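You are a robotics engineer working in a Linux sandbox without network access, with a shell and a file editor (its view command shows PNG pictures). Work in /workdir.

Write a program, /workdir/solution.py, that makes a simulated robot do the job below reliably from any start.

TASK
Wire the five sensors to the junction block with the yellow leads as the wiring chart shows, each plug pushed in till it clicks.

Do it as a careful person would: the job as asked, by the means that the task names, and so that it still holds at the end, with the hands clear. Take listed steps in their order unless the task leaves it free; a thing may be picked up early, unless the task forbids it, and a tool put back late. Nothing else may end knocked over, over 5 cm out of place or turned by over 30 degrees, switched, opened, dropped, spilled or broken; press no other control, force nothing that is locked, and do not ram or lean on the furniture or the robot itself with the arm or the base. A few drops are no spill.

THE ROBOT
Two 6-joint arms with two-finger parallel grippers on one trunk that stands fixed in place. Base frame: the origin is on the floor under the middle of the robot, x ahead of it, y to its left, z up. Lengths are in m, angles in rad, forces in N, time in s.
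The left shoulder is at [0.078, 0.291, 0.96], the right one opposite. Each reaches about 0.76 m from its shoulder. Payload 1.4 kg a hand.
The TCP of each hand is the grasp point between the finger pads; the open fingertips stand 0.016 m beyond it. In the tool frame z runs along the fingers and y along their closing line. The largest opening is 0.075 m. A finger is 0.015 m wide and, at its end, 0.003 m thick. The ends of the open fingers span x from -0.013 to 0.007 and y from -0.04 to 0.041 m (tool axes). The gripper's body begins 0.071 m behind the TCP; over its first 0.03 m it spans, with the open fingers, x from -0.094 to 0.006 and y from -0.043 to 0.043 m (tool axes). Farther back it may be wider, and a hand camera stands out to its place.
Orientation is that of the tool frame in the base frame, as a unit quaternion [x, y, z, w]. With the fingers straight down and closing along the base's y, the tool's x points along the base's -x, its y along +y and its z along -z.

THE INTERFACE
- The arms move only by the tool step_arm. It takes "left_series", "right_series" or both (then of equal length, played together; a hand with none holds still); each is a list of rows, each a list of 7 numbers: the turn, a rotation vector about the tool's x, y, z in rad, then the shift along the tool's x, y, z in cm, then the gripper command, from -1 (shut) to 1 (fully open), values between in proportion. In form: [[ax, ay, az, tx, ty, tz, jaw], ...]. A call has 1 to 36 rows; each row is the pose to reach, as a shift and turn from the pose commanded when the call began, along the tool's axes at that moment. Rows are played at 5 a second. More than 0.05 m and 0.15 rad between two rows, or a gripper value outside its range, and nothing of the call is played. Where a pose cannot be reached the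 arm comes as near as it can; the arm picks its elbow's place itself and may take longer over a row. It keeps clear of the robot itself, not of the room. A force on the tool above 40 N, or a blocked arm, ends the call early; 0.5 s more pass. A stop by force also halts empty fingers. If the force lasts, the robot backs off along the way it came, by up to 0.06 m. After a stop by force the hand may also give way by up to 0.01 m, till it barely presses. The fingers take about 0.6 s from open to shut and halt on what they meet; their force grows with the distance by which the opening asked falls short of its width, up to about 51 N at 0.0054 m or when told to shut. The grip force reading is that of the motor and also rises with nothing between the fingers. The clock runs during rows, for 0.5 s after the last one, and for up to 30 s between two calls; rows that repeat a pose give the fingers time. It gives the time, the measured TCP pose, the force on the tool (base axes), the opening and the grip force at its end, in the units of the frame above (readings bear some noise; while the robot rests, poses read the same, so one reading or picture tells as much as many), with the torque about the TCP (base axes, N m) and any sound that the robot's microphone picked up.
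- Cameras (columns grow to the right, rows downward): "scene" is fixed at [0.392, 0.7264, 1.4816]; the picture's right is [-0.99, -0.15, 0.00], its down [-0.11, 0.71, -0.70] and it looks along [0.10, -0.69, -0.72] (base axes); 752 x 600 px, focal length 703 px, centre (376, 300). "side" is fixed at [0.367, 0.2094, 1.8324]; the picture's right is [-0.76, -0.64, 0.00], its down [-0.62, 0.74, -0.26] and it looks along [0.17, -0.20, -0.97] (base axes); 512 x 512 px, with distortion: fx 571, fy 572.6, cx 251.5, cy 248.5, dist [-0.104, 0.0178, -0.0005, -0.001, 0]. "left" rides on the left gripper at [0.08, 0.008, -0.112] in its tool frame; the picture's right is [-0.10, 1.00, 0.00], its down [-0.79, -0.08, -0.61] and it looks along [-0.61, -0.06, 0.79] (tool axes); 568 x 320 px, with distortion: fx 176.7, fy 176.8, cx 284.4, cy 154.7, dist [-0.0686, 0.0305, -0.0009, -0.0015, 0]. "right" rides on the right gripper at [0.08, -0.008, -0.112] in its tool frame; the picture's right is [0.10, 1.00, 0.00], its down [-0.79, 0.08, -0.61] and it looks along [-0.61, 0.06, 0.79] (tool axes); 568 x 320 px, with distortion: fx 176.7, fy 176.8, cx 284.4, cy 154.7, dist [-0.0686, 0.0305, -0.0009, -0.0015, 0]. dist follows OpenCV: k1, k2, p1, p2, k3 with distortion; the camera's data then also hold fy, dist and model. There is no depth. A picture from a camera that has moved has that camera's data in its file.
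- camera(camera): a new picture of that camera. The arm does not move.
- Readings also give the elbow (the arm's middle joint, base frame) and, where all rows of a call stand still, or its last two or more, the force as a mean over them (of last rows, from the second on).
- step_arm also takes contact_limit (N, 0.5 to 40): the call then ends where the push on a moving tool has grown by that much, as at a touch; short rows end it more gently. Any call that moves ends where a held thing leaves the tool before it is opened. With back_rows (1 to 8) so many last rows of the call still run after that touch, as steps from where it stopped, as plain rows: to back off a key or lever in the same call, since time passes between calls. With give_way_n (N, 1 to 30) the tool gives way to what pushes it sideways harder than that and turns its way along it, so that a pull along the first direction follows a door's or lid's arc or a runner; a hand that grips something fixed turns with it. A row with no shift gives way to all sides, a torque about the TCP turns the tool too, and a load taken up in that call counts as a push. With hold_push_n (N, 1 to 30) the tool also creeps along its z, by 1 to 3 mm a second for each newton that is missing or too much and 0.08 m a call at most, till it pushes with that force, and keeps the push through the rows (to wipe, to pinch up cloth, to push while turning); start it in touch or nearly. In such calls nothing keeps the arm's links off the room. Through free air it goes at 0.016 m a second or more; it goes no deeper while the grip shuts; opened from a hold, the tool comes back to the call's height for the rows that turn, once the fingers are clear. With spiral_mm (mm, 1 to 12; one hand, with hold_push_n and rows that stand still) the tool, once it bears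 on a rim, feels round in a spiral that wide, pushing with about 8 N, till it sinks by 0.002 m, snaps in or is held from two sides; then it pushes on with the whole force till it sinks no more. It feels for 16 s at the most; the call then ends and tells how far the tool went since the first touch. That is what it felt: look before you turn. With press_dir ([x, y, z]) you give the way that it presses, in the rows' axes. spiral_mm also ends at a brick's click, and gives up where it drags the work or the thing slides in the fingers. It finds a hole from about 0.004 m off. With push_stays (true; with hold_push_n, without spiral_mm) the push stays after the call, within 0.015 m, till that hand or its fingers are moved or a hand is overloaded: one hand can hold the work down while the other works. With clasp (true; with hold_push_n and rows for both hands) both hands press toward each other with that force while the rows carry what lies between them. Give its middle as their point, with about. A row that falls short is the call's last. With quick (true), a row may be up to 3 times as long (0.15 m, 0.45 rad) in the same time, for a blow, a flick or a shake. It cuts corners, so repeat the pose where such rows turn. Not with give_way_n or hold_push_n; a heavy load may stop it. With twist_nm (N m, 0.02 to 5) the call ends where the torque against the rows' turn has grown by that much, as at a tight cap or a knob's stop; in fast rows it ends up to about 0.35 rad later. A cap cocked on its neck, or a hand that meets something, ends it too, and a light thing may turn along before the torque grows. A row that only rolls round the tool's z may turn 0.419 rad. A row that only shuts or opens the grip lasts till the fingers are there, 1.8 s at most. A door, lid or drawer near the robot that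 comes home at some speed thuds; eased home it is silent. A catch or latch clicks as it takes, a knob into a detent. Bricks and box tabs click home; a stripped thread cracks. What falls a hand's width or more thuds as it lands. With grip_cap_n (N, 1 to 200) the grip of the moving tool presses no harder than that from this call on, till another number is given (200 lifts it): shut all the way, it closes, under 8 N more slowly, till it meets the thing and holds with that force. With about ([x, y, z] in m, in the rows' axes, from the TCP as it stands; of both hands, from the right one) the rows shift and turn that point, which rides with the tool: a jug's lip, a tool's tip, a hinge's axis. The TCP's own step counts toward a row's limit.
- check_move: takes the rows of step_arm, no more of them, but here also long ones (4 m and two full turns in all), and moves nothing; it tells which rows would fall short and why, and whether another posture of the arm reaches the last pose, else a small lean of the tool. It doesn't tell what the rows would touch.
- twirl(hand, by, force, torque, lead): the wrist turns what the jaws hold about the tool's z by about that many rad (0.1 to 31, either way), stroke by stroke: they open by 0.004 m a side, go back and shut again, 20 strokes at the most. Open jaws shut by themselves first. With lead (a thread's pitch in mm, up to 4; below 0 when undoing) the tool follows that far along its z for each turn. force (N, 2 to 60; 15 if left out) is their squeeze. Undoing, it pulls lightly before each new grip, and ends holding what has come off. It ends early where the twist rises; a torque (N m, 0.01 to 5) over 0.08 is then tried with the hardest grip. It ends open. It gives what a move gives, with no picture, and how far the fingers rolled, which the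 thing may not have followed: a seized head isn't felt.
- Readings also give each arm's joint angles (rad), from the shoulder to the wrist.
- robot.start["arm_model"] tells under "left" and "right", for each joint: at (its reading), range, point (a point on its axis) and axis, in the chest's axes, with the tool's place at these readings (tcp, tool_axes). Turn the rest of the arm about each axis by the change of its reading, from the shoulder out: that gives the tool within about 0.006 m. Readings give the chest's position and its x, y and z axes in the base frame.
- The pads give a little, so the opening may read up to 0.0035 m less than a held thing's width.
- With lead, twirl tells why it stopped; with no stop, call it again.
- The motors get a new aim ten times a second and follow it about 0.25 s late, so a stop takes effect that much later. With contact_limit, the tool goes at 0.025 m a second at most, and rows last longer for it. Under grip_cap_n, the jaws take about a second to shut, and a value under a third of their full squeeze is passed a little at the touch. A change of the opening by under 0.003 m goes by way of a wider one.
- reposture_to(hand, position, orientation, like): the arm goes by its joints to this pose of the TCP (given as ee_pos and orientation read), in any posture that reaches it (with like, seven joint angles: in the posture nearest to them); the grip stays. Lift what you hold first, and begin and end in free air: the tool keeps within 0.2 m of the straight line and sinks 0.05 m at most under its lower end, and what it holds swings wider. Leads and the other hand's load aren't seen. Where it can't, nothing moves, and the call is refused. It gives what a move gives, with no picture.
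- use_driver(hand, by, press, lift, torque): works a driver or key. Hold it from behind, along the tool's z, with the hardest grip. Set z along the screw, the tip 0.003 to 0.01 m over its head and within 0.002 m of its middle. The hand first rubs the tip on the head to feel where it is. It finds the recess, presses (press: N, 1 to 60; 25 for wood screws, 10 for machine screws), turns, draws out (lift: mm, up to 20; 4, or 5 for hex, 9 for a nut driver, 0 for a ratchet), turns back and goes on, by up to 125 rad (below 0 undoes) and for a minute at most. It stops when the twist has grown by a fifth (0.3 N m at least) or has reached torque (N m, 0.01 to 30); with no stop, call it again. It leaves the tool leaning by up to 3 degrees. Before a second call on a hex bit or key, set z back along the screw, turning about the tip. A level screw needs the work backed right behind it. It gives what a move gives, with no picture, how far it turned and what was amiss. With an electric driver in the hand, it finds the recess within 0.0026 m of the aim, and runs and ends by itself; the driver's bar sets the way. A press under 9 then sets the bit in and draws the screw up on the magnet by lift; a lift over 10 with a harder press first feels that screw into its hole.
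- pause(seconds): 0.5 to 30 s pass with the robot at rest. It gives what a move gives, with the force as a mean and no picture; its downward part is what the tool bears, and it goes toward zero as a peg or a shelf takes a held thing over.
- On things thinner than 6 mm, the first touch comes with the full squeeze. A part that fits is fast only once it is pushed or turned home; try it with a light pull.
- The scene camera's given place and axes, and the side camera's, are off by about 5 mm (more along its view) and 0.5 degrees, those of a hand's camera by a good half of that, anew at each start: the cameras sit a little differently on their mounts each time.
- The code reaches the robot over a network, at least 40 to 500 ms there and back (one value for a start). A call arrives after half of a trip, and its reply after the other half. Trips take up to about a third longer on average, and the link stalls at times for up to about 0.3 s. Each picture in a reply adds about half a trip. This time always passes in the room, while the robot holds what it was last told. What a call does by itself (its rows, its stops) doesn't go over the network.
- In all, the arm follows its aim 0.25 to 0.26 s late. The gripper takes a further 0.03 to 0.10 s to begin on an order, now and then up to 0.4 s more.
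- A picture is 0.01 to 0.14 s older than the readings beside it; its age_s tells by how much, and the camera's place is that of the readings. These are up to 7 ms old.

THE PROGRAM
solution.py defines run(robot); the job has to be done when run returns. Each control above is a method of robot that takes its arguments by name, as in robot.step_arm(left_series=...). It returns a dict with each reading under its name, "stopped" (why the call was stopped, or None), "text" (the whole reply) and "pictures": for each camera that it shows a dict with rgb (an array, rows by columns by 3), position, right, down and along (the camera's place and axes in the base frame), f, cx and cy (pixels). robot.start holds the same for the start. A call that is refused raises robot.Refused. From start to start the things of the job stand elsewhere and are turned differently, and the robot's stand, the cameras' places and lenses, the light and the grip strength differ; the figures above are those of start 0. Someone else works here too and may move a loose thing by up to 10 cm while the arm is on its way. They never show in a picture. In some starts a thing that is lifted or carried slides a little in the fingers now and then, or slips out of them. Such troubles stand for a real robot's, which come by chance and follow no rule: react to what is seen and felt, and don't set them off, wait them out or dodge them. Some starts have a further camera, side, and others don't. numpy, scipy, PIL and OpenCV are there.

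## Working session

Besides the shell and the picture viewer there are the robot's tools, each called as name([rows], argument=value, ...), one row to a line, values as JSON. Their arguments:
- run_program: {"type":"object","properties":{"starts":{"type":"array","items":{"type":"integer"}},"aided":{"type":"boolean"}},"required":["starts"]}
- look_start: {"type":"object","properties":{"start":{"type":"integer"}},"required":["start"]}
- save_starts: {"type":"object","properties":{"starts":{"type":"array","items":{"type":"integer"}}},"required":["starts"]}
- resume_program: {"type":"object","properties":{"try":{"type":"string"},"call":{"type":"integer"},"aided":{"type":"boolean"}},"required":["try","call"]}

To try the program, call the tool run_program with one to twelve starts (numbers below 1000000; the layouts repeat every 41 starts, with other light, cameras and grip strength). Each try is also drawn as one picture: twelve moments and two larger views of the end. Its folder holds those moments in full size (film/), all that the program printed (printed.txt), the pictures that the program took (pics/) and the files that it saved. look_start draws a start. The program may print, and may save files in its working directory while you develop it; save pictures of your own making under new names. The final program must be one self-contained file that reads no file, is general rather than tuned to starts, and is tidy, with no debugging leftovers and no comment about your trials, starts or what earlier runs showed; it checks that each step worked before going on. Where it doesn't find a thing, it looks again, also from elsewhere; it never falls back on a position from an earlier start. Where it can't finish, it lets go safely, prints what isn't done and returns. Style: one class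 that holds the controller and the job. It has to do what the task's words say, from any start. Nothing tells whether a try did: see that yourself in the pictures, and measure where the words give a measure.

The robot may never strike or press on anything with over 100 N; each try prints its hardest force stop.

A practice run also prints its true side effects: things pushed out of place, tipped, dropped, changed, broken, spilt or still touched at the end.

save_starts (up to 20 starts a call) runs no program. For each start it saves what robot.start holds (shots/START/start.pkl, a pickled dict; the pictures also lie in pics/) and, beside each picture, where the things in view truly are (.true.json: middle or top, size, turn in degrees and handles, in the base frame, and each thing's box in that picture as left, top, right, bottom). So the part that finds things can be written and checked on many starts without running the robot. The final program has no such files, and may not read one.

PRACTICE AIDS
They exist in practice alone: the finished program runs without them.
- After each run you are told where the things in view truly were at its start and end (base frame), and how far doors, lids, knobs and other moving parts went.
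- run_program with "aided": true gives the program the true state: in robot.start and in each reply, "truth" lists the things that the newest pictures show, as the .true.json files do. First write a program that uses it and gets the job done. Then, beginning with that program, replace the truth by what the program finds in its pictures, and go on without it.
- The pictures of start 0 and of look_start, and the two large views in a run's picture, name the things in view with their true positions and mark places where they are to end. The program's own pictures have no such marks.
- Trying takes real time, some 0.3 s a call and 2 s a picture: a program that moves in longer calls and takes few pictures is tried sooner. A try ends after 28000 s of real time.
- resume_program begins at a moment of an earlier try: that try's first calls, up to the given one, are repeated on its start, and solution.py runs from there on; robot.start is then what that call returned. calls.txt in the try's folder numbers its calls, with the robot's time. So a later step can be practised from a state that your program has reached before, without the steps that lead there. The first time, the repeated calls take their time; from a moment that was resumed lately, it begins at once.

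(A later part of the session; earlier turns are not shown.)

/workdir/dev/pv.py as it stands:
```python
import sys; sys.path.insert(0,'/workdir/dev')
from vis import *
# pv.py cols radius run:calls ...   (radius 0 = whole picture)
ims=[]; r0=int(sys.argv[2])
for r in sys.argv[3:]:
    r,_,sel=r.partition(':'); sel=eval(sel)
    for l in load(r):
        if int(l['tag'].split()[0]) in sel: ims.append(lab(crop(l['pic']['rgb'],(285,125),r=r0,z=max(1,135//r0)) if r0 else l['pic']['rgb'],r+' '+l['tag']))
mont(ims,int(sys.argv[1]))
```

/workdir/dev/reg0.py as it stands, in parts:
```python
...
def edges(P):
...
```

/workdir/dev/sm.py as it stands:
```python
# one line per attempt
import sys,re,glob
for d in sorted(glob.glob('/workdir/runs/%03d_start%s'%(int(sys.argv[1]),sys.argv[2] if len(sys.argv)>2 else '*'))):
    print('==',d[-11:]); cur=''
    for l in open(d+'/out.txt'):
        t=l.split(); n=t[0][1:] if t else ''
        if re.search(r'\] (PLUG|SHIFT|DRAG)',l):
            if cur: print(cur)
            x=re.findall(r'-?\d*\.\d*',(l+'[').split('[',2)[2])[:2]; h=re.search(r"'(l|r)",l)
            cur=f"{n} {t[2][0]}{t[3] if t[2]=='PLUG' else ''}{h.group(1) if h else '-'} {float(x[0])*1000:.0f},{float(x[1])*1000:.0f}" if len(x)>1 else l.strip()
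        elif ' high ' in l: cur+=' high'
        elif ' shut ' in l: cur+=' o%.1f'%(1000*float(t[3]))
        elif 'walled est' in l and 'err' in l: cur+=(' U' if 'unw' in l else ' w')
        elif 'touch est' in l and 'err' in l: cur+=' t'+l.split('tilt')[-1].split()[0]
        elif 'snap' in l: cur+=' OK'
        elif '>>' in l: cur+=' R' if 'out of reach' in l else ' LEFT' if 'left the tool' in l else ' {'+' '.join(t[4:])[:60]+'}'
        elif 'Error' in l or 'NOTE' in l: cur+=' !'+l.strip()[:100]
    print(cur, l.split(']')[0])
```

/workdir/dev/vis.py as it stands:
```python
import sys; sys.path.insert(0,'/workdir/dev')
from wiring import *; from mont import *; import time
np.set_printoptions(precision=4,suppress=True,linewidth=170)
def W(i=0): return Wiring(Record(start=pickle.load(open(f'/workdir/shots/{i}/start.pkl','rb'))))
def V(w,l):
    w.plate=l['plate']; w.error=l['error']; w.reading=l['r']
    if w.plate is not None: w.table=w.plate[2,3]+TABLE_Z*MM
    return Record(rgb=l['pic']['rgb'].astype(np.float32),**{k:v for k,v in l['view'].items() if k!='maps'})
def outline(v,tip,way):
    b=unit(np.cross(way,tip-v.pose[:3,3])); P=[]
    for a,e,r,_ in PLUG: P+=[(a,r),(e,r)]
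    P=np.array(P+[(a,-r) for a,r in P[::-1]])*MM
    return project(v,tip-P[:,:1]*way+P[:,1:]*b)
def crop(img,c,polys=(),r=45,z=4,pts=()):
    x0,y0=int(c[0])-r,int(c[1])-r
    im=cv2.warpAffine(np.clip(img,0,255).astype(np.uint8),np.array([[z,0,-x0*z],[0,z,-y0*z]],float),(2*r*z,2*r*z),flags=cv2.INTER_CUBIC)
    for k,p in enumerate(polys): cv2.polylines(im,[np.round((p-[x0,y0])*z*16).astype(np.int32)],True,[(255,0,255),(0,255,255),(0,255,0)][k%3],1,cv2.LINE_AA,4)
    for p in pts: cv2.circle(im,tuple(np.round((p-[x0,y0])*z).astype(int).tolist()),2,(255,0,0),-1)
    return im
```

run_program(starts=[13,14,15,86,19,17,10,12,16,2])

```text
start 13: the program ran to its end; ended at 1339 s after 868 calls; force stops 0; side effects: none; picture: runs/050_start13/film.png
truly, at the start (base frame, m): sensor lead middle [0.544, -0.013, 0.743]; sensor plug middle [0.539, 0.265, 0.747], turned 2.0 degrees; sensor plug middle [0.549, -0.29, 0.747], turned 1.0 degrees; sensor lead middle [0.57, -0.168, 0.743]; sensor plug middle [0.587, 0.109, 0.747], turned -3.0 degrees; sensor plug middle [0.552, -0.445, 0.747], turned -3.0 degrees; sensor lead middle [0.616, -0.001, 0.743]; sensor plug middle [0.615, 0.276, 0.747], turned 7.0 degrees; sensor plug middle [0.599, -0.277, 0.747], turned -8.0 degrees; sensor lead middle [0.644, -0.108, 0.743]; sensor plug middle [0.677, 0.167, 0.747], turned -96.0 degrees; sensor plug middle [0.612, -0.383, 0.747], turned -14.0 degrees; sensor lead middle [0.67, 0.073, 0.743]; sensor plug middle [0.644, 0.348, 0.747], turned -7.0 degrees; sensor plug middle [0.687, -0.203, 0.747], turned -10.0 degrees; pump cover middle [0.15, 0.765, 0.747], turned -5.0 degrees
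truly, at the end (base frame, m): sensor lead middle [0.536, -0.158, 0.79]; sensor plug middle [0.464, -0.144, 0.785], turned -11.0 degrees; sensor plug middle [0.466, -0.245, 0.793], turned -44.0 degrees; sensor lead middle [0.524, 0.013, 0.791]; sensor plug middle [0.466, 0.105, 0.793], turned -134.0 degrees; sensor plug middle [0.464, 0.024, 0.785], turned 90.0 degrees; sensor lead middle [0.542, 0.034, 0.787]; sensor plug middle [0.467, 0.175, 0.793], turned -45.0 degrees; sensor plug middle [0.464, -0.102, 0.785], turned -179.0 degrees; sensor lead middle [0.521, -0.134, 0.816]; sensor plug middle [0.464, -0.061, 0.786], turned -3.0 degrees; sensor plug middle [0.467, -0.331, 0.798], turned -93.0 degrees; sensor lead middle [0.519, 0.044, 0.821]; sensor plug middle [0.468, 0.244, 0.794], turned -45.0 degrees; sensor plug middle [0.464, -0.018, 0.785], turned 180.0 degrees; pump cover middle [0.15, 0.765, 0.747], turned -5.0 degrees
All five sensors are wired.

start 14: the program ran to its end; ended at 1405 s after 926 calls; force stops 0; side effects: none; picture: runs/050_start14/film.png
truly, at the start (base frame, m): sensor lead middle [0.501, 0.113, 0.744]; sensor plug middle [0.491, 0.389, 0.747], turned -4.0 degrees; sensor plug middle [0.514, -0.163, 0.747], turned -36.0 degrees; sensor lead middle [0.503, 0.017, 0.744]; sensor plug middle [0.52, 0.293, 0.747], turned 2.0 degrees; sensor plug middle [0.497, -0.26, 0.747], turned 8.0 degrees; sensor lead middle [0.512, 0.091, 0.744]; sensor plug middle [0.563, 0.363, 0.747], turned 38.0 degrees; sensor plug middle [0.464, -0.182, 0.747], turned -4.0 degrees; sensor lead middle [0.639, -0.052, 0.743]; sensor plug middle [0.667, 0.224, 0.747], turned 4.0 degrees; sensor plug middle [0.603, -0.327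, 0.747], turned -3.0 degrees; sensor lead middle [0.705, 0.064, 0.743]; sensor plug middle [0.678, 0.34, 0.747], turned 10.0 degrees; sensor plug middle [0.732, -0.212, 0.747], turned 10.0 degrees; foot bush middle [0.397, -0.508, 0.755], turned 180.0 degrees
truly, at the end (base frame, m): sensor lead middle [0.487, 0.147, 0.799]; sensor plug middle [0.417, 0.205, 0.793], turned -135.0 degrees; sensor plug middle [0.413, 0.124, 0.785], turned 178.0 degrees; sensor lead middle [0.497, 0.136, 0.807]; sensor plug middle [0.417, 0.275, 0.794], turned -45.0 degrees; sensor plug middle [0.415, -0.002, 0.785], turned 180.0 degrees; sensor lead middle [0.461, -0.025, 0.803]; sensor plug middle [0.414, -0.044, 0.785], turned 2.0 degrees; sensor plug middle [0.416, -0.145, 0.793], turned 45.0 degrees; sensor lead middle [0.496, -0.126, 0.815]; sensor plug middle [0.414, 0.039, 0.785], turned -1.0 degrees; sensor plug middle [0.417, -0.235, 0.794], turned -138.0 degrees; sensor lead middle [0.493, 0.18, 0.821]; sensor plug middle [0.416, 0.344, 0.793], turned -174.0 degrees; sensor plug middle [0.415, 0.082, 0.785], turned -135.0 degrees
All five sensors are wired.

start 15: the program ran to its end; ended at 2130 s after 1427 calls; force stops 0; side effects: none; picture: runs/050_start15/film.png
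truly, at the start (base frame, m): sensor lead middle [0.475, 0.039, 0.744]; sensor plug middle [0.49, 0.315, 0.747], turned -95.0 degrees; sensor plug middle [0.47, -0.237, 0.747], turned -1.0 degrees; sensor lead middle [0.515, 0.101, 0.743]; sensor plug middle [0.471, 0.375, 0.747], turned 9.0 degrees; sensor plug middle [0.559, -0.172, 0.747], turned 10.0 degrees; sensor lead middle [0.493, 0.113, 0.745]; sensor plug middle [0.532, 0.387, 0.747], turned -3.0 degrees; sensor plug middle [0.464, -0.161, 0.747], turned -96.0 degrees; sensor lead middle [0.632, -0.132, 0.743]; sensor plug middle [0.635, 0.144, 0.747], turned -5.0 degrees; sensor plug middle [0.633, -0.409, 0.747], turned -7.0 degrees; sensor lead middle [0.674, -0.059, 0.745]; sensor plug middle [0.731, 0.211, 0.747], turned -7.0 degrees; sensor plug middle [0.605, -0.327, 0.747], turned -108.0 degrees
truly, at the end (base frame, m): sensor lead middle [0.434, 0.052, 0.812]; sensor plug middle [0.416, 0.154, 0.794], turned -136.0 degrees; sensor plug middle [0.413, 0.074, 0.786], turned 171.0 degrees; sensor lead middle [0.483, 0.062, 0.788]; sensor plug middle [0.416, 0.225, 0.794], turned -44.0 degrees; sensor plug middle [0.414, -0.052, 0.786], turned 179.0 degrees; sensor lead middle [0.468, -0.055, 0.807]; sensor plug middle [0.413, -0.012, 0.79], turned -83.0 degrees; sensor plug middle [0.415, -0.195, 0.796], turned 9.0 degrees; sensor lead middle [0.498, 0.156, 0.865]; sensor plug middle [0.416, 0.295, 0.794], turned -45.0 degrees; sensor plug middle [0.414, 0.032, 0.785], turned -179.0 degrees; sensor lead middle [0.449, -0.114, 0.819]; sensor plug middle [0.414, -0.094, 0.785], turned 2.0 degrees; sensor plug middle [0.417, -0.285, 0.793], turned -56.0 degrees; pump cover middle [0.1, 0.815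, 0.747], turned -5.0 degrees
All five sensors are wired.

start 86: the program ran to its end; ended at 1325 s after 924 calls; force stops 0; side effects: none; picture: runs/050_start86/film.png
truly, at the start (base frame, m): sensor lead middle [0.488, 0.157, 0.743]; sensor plug middle [0.494, 0.43, 0.747], turned 6.0 degrees; sensor plug middle [0.486, -0.115, 0.747], turned 19.0 degrees; sensor lead middle [0.51, -0.017, 0.744]; sensor plug middle [0.463, 0.255, 0.747], turned -82.0 degrees; sensor plug middle [0.547, -0.291, 0.747], turned 8.0 degrees; sensor lead middle [0.581, 0.063, 0.743]; sensor plug middle [0.584, 0.341, 0.747], turned 0.0 degrees; sensor plug middle [0.578, -0.214, 0.747], turned 0.0 degrees; sensor lead middle [0.609, 0.152, 0.743]; sensor plug middle [0.623, 0.429, 0.747], turned -2.0 degrees; sensor plug middle [0.594, -0.124, 0.747], turned -3.0 degrees; sensor lead middle [0.676, 0.181, 0.745]; sensor plug middle [0.649, 0.457, 0.747], turned 6.0 degrees; sensor plug middle [0.699, -0.093, 0.747], turned -179.0 degrees; foot bush middle [0.397, -0.458, 0.755], turned 180.0 degrees
truly, at the end (base frame, m): sensor lead middle [0.488, -0.012, 0.804]; sensor plug middle [0.414, 0.006, 0.785], turned 1.0 degrees; sensor plug middle [0.416, -0.095, 0.794], turned 0.0 degrees; sensor lead middle [0.445, 0.132, 0.816]; sensor plug middle [0.416, 0.254, 0.793], turned 136.0 degrees; sensor plug middle [0.413, 0.174, 0.785], turned -170.0 degrees; sensor lead middle [0.496, -0.017, 0.839]; sensor plug middle [0.415, 0.09, 0.786], turned 0.0 degrees; sensor plug middle [0.417, -0.185, 0.794], turned -135.0 degrees; sensor lead middle [0.481, 0.224, 0.838]; sensor plug middle [0.418, 0.395, 0.794], turned 91.0 degrees; sensor plug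 middle [0.414, 0.131, 0.785], turned -45.0 degrees; sensor lead middle [0.476, 0.153, 0.846]; sensor plug middle [0.417, 0.325, 0.793], turned 2.0 degrees; sensor plug middle [0.414, 0.047, 0.786], turned 178.0 degrees; foot bush middle [0.397, -0.503, 0.755], turned 180.0 degrees
All five sensors are wired.

start 19: the program ran to its end; ended at 3144 s after 1784 calls; force stops 0; side effects: none; picture: runs/050_start19/film.png
truly, at the start (base frame, m): sensor lead middle [0.392, -0.011, 0.745]; sensor plug middle [0.375, 0.264, 0.747], turned -177.0 degrees; sensor plug middle [0.393, -0.288, 0.747], turned -3.0 degrees; sensor lead middle [0.401, 0.063, 0.745]; sensor plug middle [0.396, 0.34, 0.747], turned -175.0 degrees; sensor plug middle [0.383, -0.213, 0.747], turned -13.0 degrees; sensor lead middle [0.466, 0.097, 0.743]; sensor plug middle [0.436, 0.372, 0.747], turned 7.0 degrees; sensor plug middle [0.496, -0.179, 0.747], turned 7.0 degrees; sensor lead middle [0.424, -0.032, 0.743]; sensor plug middle [0.41, 0.245, 0.747], turned 6.0 degrees; sensor plug middle [0.438, -0.309, 0.747], turned 4.0 degrees; sensor lead middle [0.594, 0.073, 0.744]; sensor plug middle [0.642, 0.346, 0.747], turned -12.0 degrees; sensor plug middle [0.547, -0.2, 0.747], turned 171.0 degrees; wiring chart middle [0.678, 0.006, 0.873], turned -92.0 degrees
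truly, at the end (base frame, m): sensor lead middle [0.369, 0.057, 0.787]; sensor plug middle [0.316, 0.155, 0.794], turned -136.0 degrees; sensor plug middle [0.314, 0.074, 0.785], turned -137.0 degrees; sensor lead middle [0.345, -0.005, 0.799]; sensor plug middle [0.314, -0.01, 0.785], turned -35.0 degrees; sensor plug middle [0.314, -0.052, 0.785], turned 135.0 degrees; sensor lead middle [0.393, -0.067, 0.771]; sensor plug middle [0.473, 0.182, 0.747], turned 24.0 degrees; sensor plug middle [0.317, -0.284, 0.796], turned 71.0 degrees; sensor lead middle [0.353, -0.051, 0.802]; sensor plug middle [0.314, -0.094, 0.785], turned 35.0 degrees; sensor plug middle [0.316, -0.194, 0.794], turned -42.0 degrees; sensor lead middle [0.387, 0.139, 0.786]; sensor plug middle [0.317, 0.293, 0.794], turned -48.0 degrees; sensor plug middle [0.314, 0.032, 0.786], turned 180.0 degrees; foot bush middle [0.297, -0.558, 0.755], turned 180.0 degrees
Traceback (most recent call last):
  File "/workdir/dev/lab.py", line 101, in run
    try: f(w)
         ~^^^
  File "solution.py", line 4, in job
    if w.plate is None: w.work()
                        ~~~~~~^^
  File "/workdir/dev/wiring.py", line 2011, in work
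    self.wire()
    ~~~~~~~~~^^
  File "/workdir/dev/wiring.py", line 1988, in wire
    views = self.inspect()
  File "/workdir/dev/lab.py", line 43, in inspect
    if s.calls>getattr(s,'cap',1700): raise TimeoutError('call cap')
                                      ^^^^^^^^^^^^^^^^^^^^^^^^^^^^^^
TimeoutError: call cap

start 17: the program ran to its end; ended at 2951 s after 1416 calls; force stops 0; side effects: none; picture: runs/050_start17/film.png
truly, at the start (base frame, m): sensor lead middle [0.365, 0.17, 0.743]; sensor plug middle [0.378, 0.446, 0.747], turned 51.0 degrees; sensor plug middle [0.362, -0.106, 0.747], turned 5.0 degrees; sensor lead middle [0.38, 0.084, 0.743]; sensor plug middle [0.39, 0.36, 0.747], turned -7.0 degrees; sensor plug middle [0.384, -0.193, 0.747], turned -3.0 degrees; sensor lead middle [0.438, 0.162, 0.743]; sensor plug middle [0.453, 0.438, 0.747], turned -3.0 degrees; sensor plug middle [0.424, -0.115, 0.747], turned 3.0 degrees; sensor lead middle [0.407, 0.082, 0.747]; sensor plug middle [0.464, 0.353, 0.747], turned 173.0 degrees; sensor plug middle [0.337, -0.184, 0.747], turned -10.0 degrees; sensor lead middle [0.532, -0.006, 0.743]; sensor plug middle [0.487, 0.268, 0.747], turned 12.0 degrees; sensor plug middle [0.583, -0.278, 0.747], turned 12.0 degrees; wiring chart middle [0.676, 0.114, 0.873], turned -101.0 degrees
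truly, at the end (base frame, m): sensor lead middle [0.35, 0.087, 0.792]; sensor plug middle [0.266, 0.255, 0.796], turned -113.0 degrees; sensor plug middle [0.477, -0.033, 0.747], turned 140.0 degrees; sensor lead middle [0.378, -0.035, 0.786]; sensor plug middle [0.412, 0.194, 0.747], turned -165.0 degrees; sensor plug middle [0.266, -0.184, 0.794], turned -66.0 degrees; sensor lead middle [0.44, 0.172, 0.743]; sensor plug middle [0.453, 0.449, 0.747], turned 6.0 degrees; sensor plug middle [0.412, -0.104, 0.747], turned -3.0 degrees; sensor lead middle [0.302, 0.001, 0.784]; sensor plug middle [0.264, 0.006, 0.786], turned 80.0 degrees; sensor plug middle [0.265, -0.095, 0.793], turned 39.0 degrees; sensor lead middle [0.344, 0.091, 0.785]; sensor plug middle [0.264, 0.09, 0.786], turned 43.0 degrees; sensor plug middle [0.302, 0.182, 0.758], turned 154.0 degrees; foot bush middle [0.247, -0.503, 0.755], turned 180.0 degrees
Not plugged in: port 1, port 2, port 4, the blue sensor, the red sensor.

start 10: the program ran to its end; ended at 1778 s after 1115 calls; force stops 0; side effects: none; picture: runs/050_start10/film.png
truly, at the start (base frame, m): sensor lead middle [0.546, -0.042, 0.745]; sensor plug middle [0.493, 0.229, 0.753], turned -134.0 degrees; sensor plug middle [0.596, -0.314, 0.747], turned 8.0 degrees; sensor lead middle [0.562, 0.131, 0.743]; sensor plug middle [0.525, 0.406, 0.747], turned 15.0 degrees; sensor plug middle [0.585, -0.145, 0.747], turned 7.0 degrees; sensor lead middle [0.66, -0.029, 0.745]; sensor plug middle [0.616, 0.245, 0.747], turned 5.0 degrees; sensor plug middle [0.705, -0.302, 0.747], turned -175.0 degrees; sensor lead middle [0.658, 0.051, 0.743]; sensor plug middle [0.668, 0.327, 0.747], turned 7.0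 degrees; sensor plug middle [0.657, -0.225, 0.747], turned 13.0 degrees; sensor lead middle [0.689, 0.141, 0.744]; sensor plug middle [0.74, 0.413, 0.747], turned 0.0 degrees; sensor plug middle [0.618, -0.127, 0.747], turned -110.0 degrees; foot bush middle [0.447, -0.508, 0.755], turned 180.0 degrees
truly, at the end (base frame, m): sensor lead middle [0.521, 0.125, 0.796]; sensor plug middle [0.466, 0.205, 0.793], turned -180.0 degrees; sensor plug middle [0.463, 0.124, 0.785], turned 177.0 degrees; sensor lead middle [0.533, -0.149, 0.791]; sensor plug middle [0.464, -0.045, 0.785], turned -2.0 degrees; sensor plug middle [0.466, -0.146, 0.796], turned -5.0 degrees; sensor lead middle [0.539, 0.118, 0.79]; sensor plug middle [0.467, 0.275, 0.793], turned -90.0 degrees; sensor plug middle [0.464, -0.002, 0.785], turned 137.0 degrees; sensor lead middle [0.513, 0.26, 0.829]; sensor plug middle [0.467, 0.345, 0.793], turned 45.0 degrees; sensor plug middle [0.464, 0.082, 0.785], turned -90.0 degrees; sensor lead middle [0.521, -0.074, 0.796]; sensor plug middle [0.463, 0.04, 0.785], turned -45.0 degrees; sensor plug middle [0.466, -0.235, 0.793], turned -46.0 degrees
All five sensors are wired.

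start 12: the program ran to its end; ended at 1175 s after 705 calls; force stops 0; side effects: none; picture: runs/050_start12/film.png
truly, at the start (base frame, m): sensor lead middle [0.321, 0.075, 0.743]; sensor plug middle [0.32, 0.352, 0.747], turned 1.0 degrees; sensor plug middle [0.323, -0.203, 0.747], turned 1.0 degrees; sensor lead middle [0.386, 0.045, 0.743]; sensor plug middle [0.386, 0.322, 0.747], turned 6.0 degrees; sensor plug middle [0.379, -0.232, 0.747], turned 1.0 degrees; sensor lead middle [0.403, 0.217, 0.743]; sensor plug middle [0.373, 0.493, 0.747], turned 9.0 degrees; sensor plug middle [0.435, -0.058, 0.747], turned -82.0 degrees; sensor lead middle [0.437, 0.139, 0.743]; sensor plug middle [0.458, 0.415, 0.747], turned -4.0 degrees; sensor plug middle [0.416, -0.138, 0.747], turned 0.0 degrees; sensor lead middle [0.526, 0.046, 0.743]; sensor plug middle [0.49, 0.321, 0.747], turned 8.0 degrees; sensor plug middle [0.562, -0.229, 0.747], turned 8.0 degrees; wiring chart middle [0.655, 0.17, 0.873], turned -81.0 degrees
truly, at the end (base frame, m): sensor lead middle [0.323, 0.06, 0.794]; sensor plug middle [0.264, 0.056, 0.785], turned 1.0 degrees; sensor plug middle [0.266, -0.045, 0.793], turned -45.0 degrees; sensor lead middle [0.351, 0.264, 0.846]; sensor plug middle [0.267, 0.306, 0.794], turned -90.0 degrees; sensor plug middle [0.264, 0.224, 0.785], turned -45.0 degrees; sensor lead middle [0.348, 0.237, 0.807]; sensor plug middle [0.267, 0.375, 0.793], turned -56.0 degrees; sensor plug middle [0.264, 0.098, 0.785], turned -134.0 degrees; sensor lead middle [0.294, 0.01, 0.821]; sensor plug middle [0.264, 0.14, 0.786], turned -34.0 degrees; sensor plug middle [0.266, -0.135, 0.793], turned -12.0 degrees; sensor lead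 middle [0.348, 0.321, 0.868]; sensor plug middle [0.267, 0.445, 0.793], turned -90.0 degrees; sensor plug middle [0.264, 0.183, 0.786], turned -101.0 degrees; guide bush middle [0.247, -0.498, 0.753], turned 180.0 degrees
All five sensors are wired.

start 16: the program ran to its end; ended at 1655 s after 1032 calls; force stops 0; side effects: none; picture: runs/050_start16/film.png
truly, at the start (base frame, m): sensor lead middle [0.475, 0.154, 0.743]; sensor plug middle [0.465, 0.43, 0.747], turned 10.0 degrees; sensor plug middle [0.538, -0.111, 0.747], turned 32.0 degrees; sensor lead middle [0.456, -0.057, 0.743]; sensor plug middle [0.415, 0.218, 0.747], turned 23.0 degrees; sensor plug middle [0.505, -0.33, 0.747], turned 22.0 degrees; sensor lead middle [0.485, 0.026, 0.745]; sensor plug middle [0.537, 0.296, 0.747], turned -20.0 degrees; sensor plug middle [0.422, -0.242, 0.747], turned 1.0 degrees; sensor lead middle [0.627, 0.126, 0.743]; sensor plug middle [0.583, 0.397, 0.747], turned 16.0 degrees; sensor plug middle [0.666, -0.147, 0.747], turned 13.0 degrees; sensor lead middle [0.574, 0.193, 0.743]; sensor plug middle [0.529, 0.466, 0.747], turned 8.0 degrees; sensor plug middle [0.623, -0.08, 0.747], turned 10.0 degrees; foot bush middle [0.347, -0.458, 0.755], turned 180.0 degrees
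truly, at the end (base frame, m): sensor lead middle [0.45, -0.013, 0.862]; sensor plug middle [0.364, 0.006, 0.785], turned 0.0 degrees; sensor plug middle [0.367, -0.095, 0.793], turned -57.0 degrees; sensor lead middle [0.446, 0.178, 0.798]; sensor plug middle [0.367, 0.255, 0.794], turned 134.0 degrees; sensor plug middle [0.364, 0.174, 0.785], turned -158.0 degrees; sensor lead middle [0.445, 0.167, 0.823]; sensor plug middle [0.367, 0.325, 0.793], turned -90.0 degrees; sensor plug middle [0.365, 0.048, 0.785], turned -180.0 degrees; sensor lead middle [0.402, 0.311, 0.845]; sensor plug middle [0.366, 0.395, 0.793], turned -74.0 degrees; sensor plug middle [0.364, 0.132, 0.785], turned -179.0 degrees; sensor lead middle [0.449, -0.029, 0.855]; sensor plug middle [0.365, 0.09, 0.786], turned 0.0 degrees; sensor plug middle [0.367, -0.185, 0.794], turned -112.0 degrees; foot bush middle [0.347, -0.503, 0.755], turned 180.0 degrees
All five sensors are wired.

start 2: the program ran to its end; ended at 1025 s after 670 calls; force stops 0; side effects: none; picture: runs/050_start2/film.png
truly, at the start (base frame, m): sensor lead middle [0.504, 0.098, 0.743]; sensor plug middle [0.524, 0.374, 0.747], turned -3.0 degrees; sensor plug middle [0.484, -0.179, 0.747], turned -4.0 degrees; sensor lead middle [0.549, -0.028, 0.743]; sensor plug middle [0.552, 0.249, 0.747], turned 0.0 degrees; sensor plug middle [0.545, -0.305, 0.747], turned 0.0 degrees; sensor lead middle [0.581, 0.048, 0.743]; sensor plug middle [0.59, 0.325, 0.747], turned -95.0 degrees; sensor plug middle [0.577, -0.229, 0.747], turned 0.0 degrees; sensor lead middle [0.601, -0.053, 0.743]; sensor plug middle [0.631, 0.223, 0.747], turned 2.0 degrees; sensor plug middle [0.577, -0.329, 0.747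], turned -3.0 degrees; sensor lead middle [0.597, 0.137, 0.745]; sensor plug middle [0.564, 0.412, 0.747], turned -169.0 degrees; sensor plug middle [0.658, -0.131, 0.747], turned 18.0 degrees
truly, at the end (base frame, m): sensor lead middle [0.483, -0.052, 0.804]; sensor plug middle [0.414, -0.044, 0.785], turned 0.0 degrees; sensor plug middle [0.417, -0.145, 0.794], turned 0.0 degrees; sensor lead middle [0.471, 0.119, 0.802]; sensor plug middle [0.417, 0.205, 0.793], turned -180.0 degrees; sensor plug middle [0.414, 0.124, 0.785], turned 179.0 degrees; sensor lead middle [0.502, 0.121, 0.836]; sensor plug middle [0.417, 0.275, 0.793], turned -90.0 degrees; sensor plug middle [0.415, -0.002, 0.785], turned -180.0 degrees; sensor lead middle [0.503, 0.201, 0.849]; sensor plug middle [0.418, 0.345, 0.793], turned -90.0 degrees; sensor plug middle [0.415, 0.082, 0.786], turned -179.0 degrees; sensor lead middle [0.5, -0.086, 0.862]; sensor plug middle [0.415, 0.04, 0.785], turned -1.0 degrees; sensor plug middle [0.417, -0.235, 0.793], turned -136.0 degrees; pump cover middle [0.1, 0.865, 0.747], turned -5.0 degrees
All five sensors are wired.
```

```bash
cd /workdir; sed -i "s/        elif 'snap' in l: cur+=' OK'/        elif 'snap' in l and 'pop' not in l: cur+=' OK'\n        elif '] CLEAR' in l: cur+=' c'\n        elif '] SHED' in l: cur+=' SHED'+t[3][0]\n        elif 'UNSEATED' in l: cur+=' UNSEATED'+t[3]\n        elif '] press 4 ' in l: cur+=' p'\n        elif '] pivot ' in l and 'plan' not in l: cur+=' v'+l.split(']')[1].split('[')[-1].split()[-1] if '[]' not in l else ' v-'/" dev/sm.py; for s in 13 14 15 10 16; do python dev/sm.py 50 $s | tr '\n' '|'; echo; done
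```

```text
== 050_start13|30 P4l 74,320 o12.2 v-4.2 p OK|82 P8r 86,-259 o12.1 v-2.2 p OK|129 P0r 30,-253|134 P0r 31,-253|149 S- 45,-252|164 D- 43,-244|179 S- 41,-255 o12.9 c|223 P0r 80,-318 o12.2 v-1.8 p OK|273 P7l 116,129 o12.8 v-4.8 p OK|324 P3r 127,-215 c|346 P3r 131,-212 o12.6 c v-3.2 p OK|406 P6l 155,307 o12.8 c v-4.5 p OK|466 S- 211,221 o12.9 c|498 P2l 81,268 o12.6 c v-4. p OK|562 P9r 167,-236 o12.8 c SHED- v-2.7 p OK|648 S- 223,-140 o12.9 c|681 P1r 104,-165 high o12.2 c {stopped in row 14 (right hand): the arm was blocked; the com} v- c|741 P1r 101,-218 o12.2 c v-1.1 p OK|801 P5l 197,269 o12.8 c v-4.6 p OK [868 1339s|
== 050_start14|28 P0r 99,-203 o12.3 v-6. p OK|74 P7l 94,349 o12.0 v-0.4 p OK|117 P3r 80,-300 o12.3 v-0.7 p OK|161 P6l 104,277 o12.3 c v-2.7 p OK|220 P4l 147,316 o12.3 c SHED- SHED1 SHED- SHED1 v-3.4 p p OK|356 P8r 88,-169 o12.3 c c|399 P8r 98,-215 o12.3 c v0.4 p OK|454 S- 253,175 o13.0 c|489 P2l 136,183 o12.0 c v-2.1 p OK|550 P9r 203,-337 o12.5 v-3.4 p OK|598 S- 264,292 o12.7|625 P1r 57,-226 o12.0 R c c SHED-|691 P1r 84,-273|707 S- 87,-269 o12.3 c SHED- c|767 P1r 131,-353 o12.5 c v-3.5 p OK|828 P5l 158,163 o12.7 c LEFT v2.8|878 P5l 61,316 o12.3 v-2.7 p OK [926 1405s|
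== 050_start15| o12.8 o12.5|234 P0r 55,-219 o12.5 v-1.8 p OK|280 P7l 89,322 o12.2 v-5.6 p OK|331 P4l 117,394 o12.2 v-1.1 p OK|383 P8r 70,-164 o12.5 v-4.6 p OK|434 P3r 142,-157 o12.2 c v-6.8 p OK|501 P6l 85,290 o12.5 c v-4.4 p OK|564 P2l 60,-23 c|584 P2l 54,-29|599 S- 60,-23 high o12.5 c SHED- SHED1 SHED- SHED1 SHED- {heard: pop, thud} LEFT UNSEATED4|672 P4r 67,-108|689 P4r 65,-107 o12.2 c v-0. p OK|747 S- 70,75 o12.5 c|789 P2l 89,240 o12.5 c c|834 P2l 86,258 o12.5 c v0.1 p OK|897 S- 217,-128 o12.5|915 P9r 144,-238 o12.5 c LEFT v3.1|973 P9r 70,-265 o12.2 c LEFT v3.3|1039 S- 70,-277 o13.1|1060 P9r 102,-283 o13.1 LEFT v3.9|1095 P9r 78,-271 o13.1 v-2. p p p p|1226 S- 73,-338 o13.1|1245 P9r 116,-340 o13.1 v-3.2 p OK|1292 P1r 218,-394 o12.8 v-2.3 p OK|1346 S- 202,185 o12.5|1367 P5l 107,422 o12.5 c v-3.5 p OK [1427 2130s|
== 050_start10|50 P0r 132,-348 o12.6 v-1.4 p OK|92 P7l 56,204 o12.2 v-1.8 p OK|143 P4l 61,362 o12.2 c v-3.5 p OK|211 P8r 128,-156 o12.6 v-5.7 p OK|267 S- 241,-336 o12.6|289 P3r 108,-382 o12.6 v-3.9 p p OK|363 P6l 175,175 o12.6 c v-2. p OK|426 S- 276,369 o12.9 c c|474 P2l 86,428 o12.2 v-2.9 p OK|531 P9r 132,-131 high o6.7 c|565 P9r 133,-133 o12.6 c c SHED- SHED1|662 S- 88,-367 o12.2|682 P9r 111,-380 o12.2 c {heard: thud} LEFT|720 P9r 101,-408 o12.2 LEFT v18.3|766 S- 62,-309 o12.6|785 P9r 116,-381 o12.2 v-2.2 p p OK|863 P1r 188,-258 o12.6 c v-3.2 c|929 P1r 73,-306 o12.2 c v-1.6 p OK|998 S- 172,-160 o12.2 c c|1043 P5l 84,-65 high o12.6 c v-0.7 p OK [1115 1777s|
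== 050_start16|28 P0r 142,-418 o12.4 v-4.4 p OK|74 P7l 68,145 o12.6 v-3.2 p OK|121 P3r 57,-330 o12.6 v-1.4 p OK|171 P6l 176,212 o12.4 c v-4.5 p OK|235 P4l 101,334 o12.2 c v-2.1 p OK|297 P8r 162,-175 o12.6 c v-3. p OK|357 P2l 166,369|365 P2l 174,374|383 S- 170,371 o12.4|403 P2l 144,343 o12.2 c v-1.4 p OK|470 S- 265,-169 o12.9|490 P9r 137,-343 o12.6 c v-2.7 p OK|549 S- 304,-236 o13.1 c|586 P1r 172,-307 o12.4 c v-6.3 p OK|645 P5l 247,198 high o7.3|665 P5l 269,197 o12.9 c|712 S- 178,187|730 D- 178,188 c|760 S- 132,256 o12.6 c c|801 P5l 167,220 o13.1 c v-2. p R p R p R p p p p c|985 P5l 192,202 o13.1 v-2.1 p OK [1032 1655s|
```

```bash
cd /workdir; for s in 19 17; do python dev/sm.py 50 $s | tr '\n' '|'; echo; done
```

```text
== 050_start19| o12.8 high o12.8|338 P0r 79,-272 o12.5 v-7.7 p OK|392 P7l 60,275 o12.5 v-2.7 p OK|453 P3r 87,-156 o12.5 v-3.5 p p OK|529 P6l 49,349|544 P6l 51,346|559 S- 51,351 high o10.9|587 D- 48,356 c|630 P6l 75,371 high o12.5 v-1. p p R OK|709 P1l 182,-24 o12.5 v-6.1 p OK|772 P5l 32,202 o12.5 c v-2.6 p OK|833 P4l 96,250 o12.5 c v-0. c p OK|921 P8r 128,-161 o12.5 c LEFT v-0.2|986 P8r 68,-181 o12.8 v-4.3|1035 S- 81,-237 o12.2|1063 P8r 113,-240 o12.5 v-3.2 p OK|1117 P2l 165,211 o12.8 c v0.2 p OK|1184 P9r 164,-105 o12.5 c LEFT v10.5 c|1258 P9r 42,-215|1273 S- 43,-216|1288 D- 41,-216 c c|1333 P9r 119,-168 o12.2 c LEFT v19. c|1405 P9r 70,-212 o12.2 c LEFT v11.4 c|1478 S- 82,-222 o13.1 c c|1523 P9r 163,-210 o12.2 c v-0.4 {heard: pop} p OK UNSEATED6|1584 P6l 105,170 o12.5 c c|1629 P6l 156,150 o12.5 c LEFT v8.5 c|1707 S- 78,178 o12.5 c SHED- SHED1 c !if s.calls>getattr(s,'cap',1700): raise TimeoutError('call cap') !TimeoutError: call cap ||
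== 050_start17| o12.4|87 P0r 96,-194 o12.4 v-4.4 p OK|146 P7l 128,377 high o12.4 v-5.1 p OK|193 D- 30,25 c|209 D- 30,25 c|242 P3r 121,-276 o12.4 LEFT v11.8|287 P3l 48,19|303 S- 42,20|318 D- 48,18 high|343 P4l 224,302 o12.0 v-2.4 p OK|407 P8r 46,-45 high o10.6|435 P8r 47,-52 high LEFT o6.8|464 S- 174,-113 o12.4|492 P8r 108,-139 o12.4 v-1.4 p OK|545 P3l 46,-31|559 P3l 46,-31|573 S- 46,-32 high LEFT o6.8 c|615 D- 50,-41 high c c|660 P2l 245,114 o12.4 v-4.4 p OK|704 P9l 49,28|708 P9l 48,23 high o12.6 c SHED- {stopped in row 2 (left hand): the arm was blocked; the comma} {heard: pop} SHED1 v-1.3 {stopped in row 7 (left hand): the arm was blocked; the comma} UNSEATED0|817 S- 98,154 o12.4|844 P9l 100,187 o13.2 LEFT v6.|890 P9l 142,-40 high o12.2 c v0.2 c|962 S- 106,-22 high o7.2 c|1000 D- 67,97|1016 P0l 67,97 o13.2 LEFT v1.5|1062 P9r 107,-20 o12.4 c v-1.6 p OK|1132 P0l 39,74|1147 P0l 39,74|1161 S- 39,75|1175 D- 40,74 c c|1229 S- 69,29 o12.0 c|1270 P0l 153,190 o13.2 LEFT v7.1|1314 S- 60,134|1328 S- 59,111|1366 S- 38,87 [1416 2944s|
```

```bash
cd /workdir; for s in 15 19 17 10 14; do grep -B6 -E "\] pivot [0-9]" runs/050_start$s/out.txt | awk -v s=$s '/seen est/{seen=$0; sub(/.*seen est/,"",seen)} /pivot plan/{plan=$0; sub(/.*plan/,"",plan); left=0} /left the tool/{left=1} /\] pivot [0-9]/{if(left||$4>6.3){$2="";$3="";print s,$0,plan,left}}' | cut -c1-170; done; echo; cat runs/037_start*/out.txt | awk '/pivot plan/{left=0} /left the tool/{left=1} /\] pivot [0-9]/{n++; if(left){print $0}} END{print n}'| cut -c1-150
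```

```text
15 [410   7.2 [20. 12.8 7.9 5.2 5. 4.1 1.7 0.7 -2.3 -3.9 -4.6] 6.1  (8, 0, 0.38) 0
15 [960   6.2 [16.7 12.1 6. 5.2 4.7 4.4 3.9 3.7 3.1] 0.0  (9, 0, 0.38) 1
15 [1016   7.2 [21.6 14.9 9.1 7.8 6.8 7.1 6.7 5.9 3.9 3.3] 0.0  (9, 0, 0.38) 1
15 [1082   2.6 [21.5 15.2 3.9] 0.1  (9, 0, 0.38) 1
19 [963   6.2 [18.5 14.1 8.6 5.5 4.2 4.1 2.6 1.6 -0.2] 0.1  (8, 0, 0.28) 1
19 [1013   7.2 [19.2 14.4 9.4 8.2 7.9 6.4 5.7 4.4 2.9 1.8 -4.3] 1.8  (9, 0, 0.28) 0
19 [1092   8.4 [18.1 14.2 8.5 6.2 5.6 4.9 4. 4. 2.7 1.4 -3.2 -3.2] 5.6  (8, 0, 0.28) 0
19 [1225   5.0 [20.7 17. 13.8 11.9 11.2 10.8 10.5] 0.0  (9, 0, 0.28) 1
19 [1372   2.0 [22.6 19. ] 0.0  (9, 0, 0.28) 1
19 [1445   3.8 [22.3 18.4 14.1 13.3 11.4] 0.1  (9, 0, 0.28) 1
19 [1674   7.2 [16.4 14.7 12. 11.9 11.7 11.5 10.4 9.9 9.2 8.5] 0.1  (6, 0, 0.28) 1
17 [266   3.8 [23.1 21.9 20. 14. 11.8] 0.0  (3, 0, 0.18) 1
17 [869   3.8 [19.8 16.6 12.1 8.2 6. ] 0.0  (4, 0, 0.28) 1
17 [1041   5.0 [22.9 18.4 13.2 7.5 5. 4.1 1.5] 0.1  (0, 0, 0.18) 1
17 [1292   2.6 [19.1 11.2 7.1] 0.0  (0, 0, 0.18) 1
10 [743   1.4 [18.3] 0.0  (9, 0, 0.38) 1
14 [866   3.2 [29.1 20.7 11. 2.8] 0.0  (5, 0, 0.38) 1

[641 1251s] pivot 5.6 [15.8 10.9  7.   5.3  5.2  5.   4.6  3.4] 0.1
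[891 1640s] pivot 5.6 [26.2 20.  14.1  8.4  7.1  7.1  6.7  5.8] 0.0
[489 796s] pivot 5.0 [17.9 10.6  7.9  6.   4.7  4.1  3.3] 0.1
[541 902s] pivot 5.6 [19.  11.3  7.3  6.   4.9  4.6  3.7  2.6] 0.1
[428 690s] pivot 5.6 [18.8 12.9  7.   5.1  5.   4.5  3.2  1.5] 0.1
128
```

```bash
cd /workdir; cat > dev/t37.py <<'EOF'
import sys,re,glob,numpy as np
R=[]
num=lambda s:[float(x) for x in re.findall(r'-?\d+\.?\d*(?:e-?\d+)?',s)]
for r in sys.argv[1:]:
  for d in sorted(glob.glob('/workdir/runs/%03d_start*'%int(r))):
    c={}
    for l in open(d+'/out.txt'):
        b=l.split('] ',1)[-1]
        if b.startswith('PLUG'): x=num(b); c=dict(run=d[14:].replace('start',''),n=int(l.split()[0][1:]),sock=int(x[0]),yaw=x[-3],tilt=x[-2],lean=x[-1],left=0,clear=0)
        elif b.startswith('shut'): c['open'],c['grip']=num(b)[:2]
        elif b.startswith('gentle'): c['gentle']=num(b)[0]
        elif b.startswith('CLEAR'): c['clear']=1
        elif b.startswith('seen est'): x=num(b); c['ang']=x[3]; c['z0']=x[2]-x[0]/np.tan(np.radians(x[3])); c['len']=x[0]/np.sin(np.radians(x[3]))
        elif b.startswith('pivot plan') and 'None' not in b: x=num(b); c['wall'],c['az'],c['plan']=x; c['left']=0
        elif 'left the tool' in b: c['left']=1
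        elif b.startswith('pivot ') and 'plan' not in b and 'plan' in c: x=num(b); c['push']=x[0]; c['gaps']=x[1:-1]; c['gf']=x[-1]; R.append(dict(c))
def tab(k,edges):
    v=np.array([c[k] for c in R]); L=np.array([c['left'] for c in R]); P=np.array([c['push'] for c in R])
    print(k,' '.join('[%g..%g) %d/%d p%.1f;'%(a,b,L[m].sum(),m.sum(),P[m].mean()) for a,b in zip(edges,edges[1:]) if (m:=(v>=a)&(v<b)).any()))
if __name__=='__main__':
  tab('plan',[0,.2,.3,.4,.5,1]); tab('z0',[0,6,7,8,9,10,11,12,20]); tab('len',[20,30,32,33,34,35,36,38,45]); tab('open',[0,.0121,.0123,.0125,.0127,.0129,.0131,.015]); tab('gentle',[0,.0131,.01335,.0137,.014,.02])
  tab('tilt',[0,.2,.3,.4]); tab('clear',[0,1,2]); tab('sock',list(range(11))); tab('ang',[0,66,69,72,75,78,82,100]); tab('grip',[0,35,40,45,50,60]); tab('lean',[-1,-.2,-.1,.1,.2,1])
  for c in R:
    if c['left']: print(c['run'],c['n'],'s',c['sock'],'tilt',c['tilt'],'lean',c['lean'],'o %.1f %.1f z0 %.1f len %.1f ang %d plan'%(1e3*c['gentle'],1e3*c['open'],c['z0'],c['len'],c['ang']),c['plan'],c['push'],c['gaps'][-2:])
EOF
python dev/t37.py 34 37 50
```

```text
plan [0..0.2) 3/33 p3.9; [0.2..0.3) 7/49 p4.2; [0.3..0.4) 9/143 p3.8; [0.4..0.5) 0/13 p3.7; [0.5..1) 0/8 p2.8;
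z0 [9..10) 2/6 p4.3; [10..11) 14/186 p3.9; [11..12) 2/36 p3.7; [12..20) 1/18 p3.4;
len [20..30) 0/4 p4.1; [30..32) 3/29 p4.3; [32..33) 6/63 p4.0; [33..34) 6/80 p3.8; [34..35) 1/37 p3.6; [35..36) 2/24 p3.6; [36..38) 1/9 p3.3;
open [0..0.0121) 0/11 p3.5; [0.0121..0.0123) 6/61 p3.8; [0.0123..0.0125) 3/59 p3.9; [0.0125..0.0127) 5/82 p4.0; [0.0127..0.0129) 1/15 p3.7; [0.0129..0.0131) 0/9 p3.7; [0.0131..0.015) 4/9 p3.4;
gentle [0..0.0131) 5/106 p3.7; [0.0131..0.01335) 8/88 p4.2; [0.01335..0.0137) 1/29 p3.5; [0.0137..0.014) 2/15 p3.3; [0.014..0.02) 3/8 p4.2;
tilt [0..0.2) 3/21 p3.9; [0.2..0.3) 3/34 p4.0; [0.3..0.4) 13/191 p3.8;
clear [0..1) 11/190 p3.8; [1..2) 8/56 p4.0;
sock [0..1) 2/24 p3.3; [1..2) 0/22 p3.5; [2..3) 0/22 p3.6; [3..4) 1/23 p3.6; [4..5) 0/25 p3.6; [5..6) 1/21 p4.0; [6..7) 3/26 p4.6; [7..8) 0/22 p3.3; [8..9) 1/25 p4.2; [9..10) 11/36 p4.2;
ang [0..66) 1/6 p4.2; [66..69) 1/9 p5.0; [69..72) 4/88 p3.8; [72..75) 3/70 p3.7; [75..78) 5/22 p3.8; [78..82) 1/28 p4.2; [82..100) 4/23 p3.6;
grip [0..35) 5/80 p3.9; [35..40) 3/45 p4.2; [40..45) 1/8 p3.4; [45..50) 2/19 p3.5; [50..60) 7/93 p3.7;
lean [-1..-0.2) 1/13 p3.6; [-0.2..-0.1) 0/14 p3.5; [-0.1..0.1) 16/188 p3.9; [0.1..0.2) 2/17 p3.7; [0.2..1) 0/14 p3.3;
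037_14 615 s 6 tilt 0.35 lean 0.13 o 13.2 12.5 z0 11.6 len 32.6 ang 74 plan 0.38 5.6 [4.6, 3.4]
037_14 863 s 6 tilt 0.12 lean 0.0 o 13.0 12.3 z0 9.9 len 33.0 ang 90 plan 0.38 5.6 [6.7, 5.8]
037_18 462 s 9 tilt 0.35 lean 0.0 o 13.0 12.2 z0 10.3 len 33.8 ang 71 plan 0.38 5.0 [4.1, 3.3]
037_18 511 s 9 tilt 0.35 lean 0.0 o 13.0 12.2 z0 10.9 len 33.5 ang 74 plan 0.38 5.6 [3.7, 2.6]
037_7 400 s 9 tilt 0.35 lean 0.0 o 13.0 12.4 z0 10.3 len 33.3 ang 69 plan 0.28 5.6 [3.2, 1.5]
050_10 720 s 9 tilt 0.35 lean 0.0 o 12.9 12.2 z0 10.3 len 32.9 ang 70 plan 0.38 1.4 [18.3]
050_14 828 s 5 tilt 0.12 lean -0.26 o 13.8 12.7 z0 12.1 len 36.4 ang 95 plan 0.38 3.2 [11.0, 2.8]
050_15 915 s 9 tilt 0.35 lean 0.13 o 13.1 12.5 z0 11.6 len 32.9 ang 75 plan 0.38 6.2 [3.7, 3.1]
050_15 973 s 9 tilt 0.25 lean 0.0 o 13.1 12.2 z0 10.1 len 35.4 ang 78 plan 0.38 7.2 [3.9, 3.3]
050_15 1060 s 9 tilt 0.12 lean 0.0 o 13.8 13.1 z0 9.7 len 32.3 ang 84 plan 0.38 2.6 [15.2, 3.9]
050_17 242 s 3 tilt 0.35 lean 0.0 o 13.2 12.4 z0 10.3 len 34.2 ang 90 plan 0.18 3.8 [14.0, 11.8]
050_17 844 s 9 tilt 0.35 lean 0.0 o 14.0 13.2 z0 10.4 len 33.1 ang 76 plan 0.28 3.8 [8.2, 6.0]
050_17 1016 s 0 tilt 0.35 lean 0.0 o 14.0 13.2 z0 10.6 len 32.7 ang 76 plan 0.18 5.0 [4.1, 1.5]
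050_17 1270 s 0 tilt 0.35 lean 0.0 o 14.0 13.2 z0 10.5 len 30.8 ang 65 plan 0.18 2.6 [11.2, 7.1]
050_19 921 s 8 tilt 0.35 lean 0.0 o 13.1 12.5 z0 10.6 len 32.5 ang 72 plan 0.28 6.2 [1.6, -0.2]
050_19 1184 s 9 tilt 0.25 lean 0.0 o 13.1 12.5 z0 10.2 len 31.6 ang 77 plan 0.28 5.0 [10.8, 10.5]
050_19 1333 s 9 tilt 0.25 lean 0.0 o 13.1 12.2 z0 10.2 len 33.5 ang 75 plan 0.28 2.0 [22.6, 19.0]
050_19 1405 s 9 tilt 0.35 lean 0.0 o 13.4 12.2 z0 10.6 len 35.5 ang 71 plan 0.28 3.8 [13.3, 11.4]
050_19 1629 s 6 tilt 0.35 lean 0.0 o 13.1 12.5 z0 10.7 len 31.5 ang 68 plan 0.28 7.2 [9.2, 8.5]
```

```bash
cd /workdir; python dev/pv.py 3 0 '50_15:range(942,963)' '50_19:range(1208,1228)' '50_19:range(1360,1375)' '37_18:range(475,492)' '50_19:range(1655,1677)'; python -c "
import cv2; im=cv2.imread('tmp/m.png'); print(im.shape)"
```

```text
(1280, 1704, 3)
```

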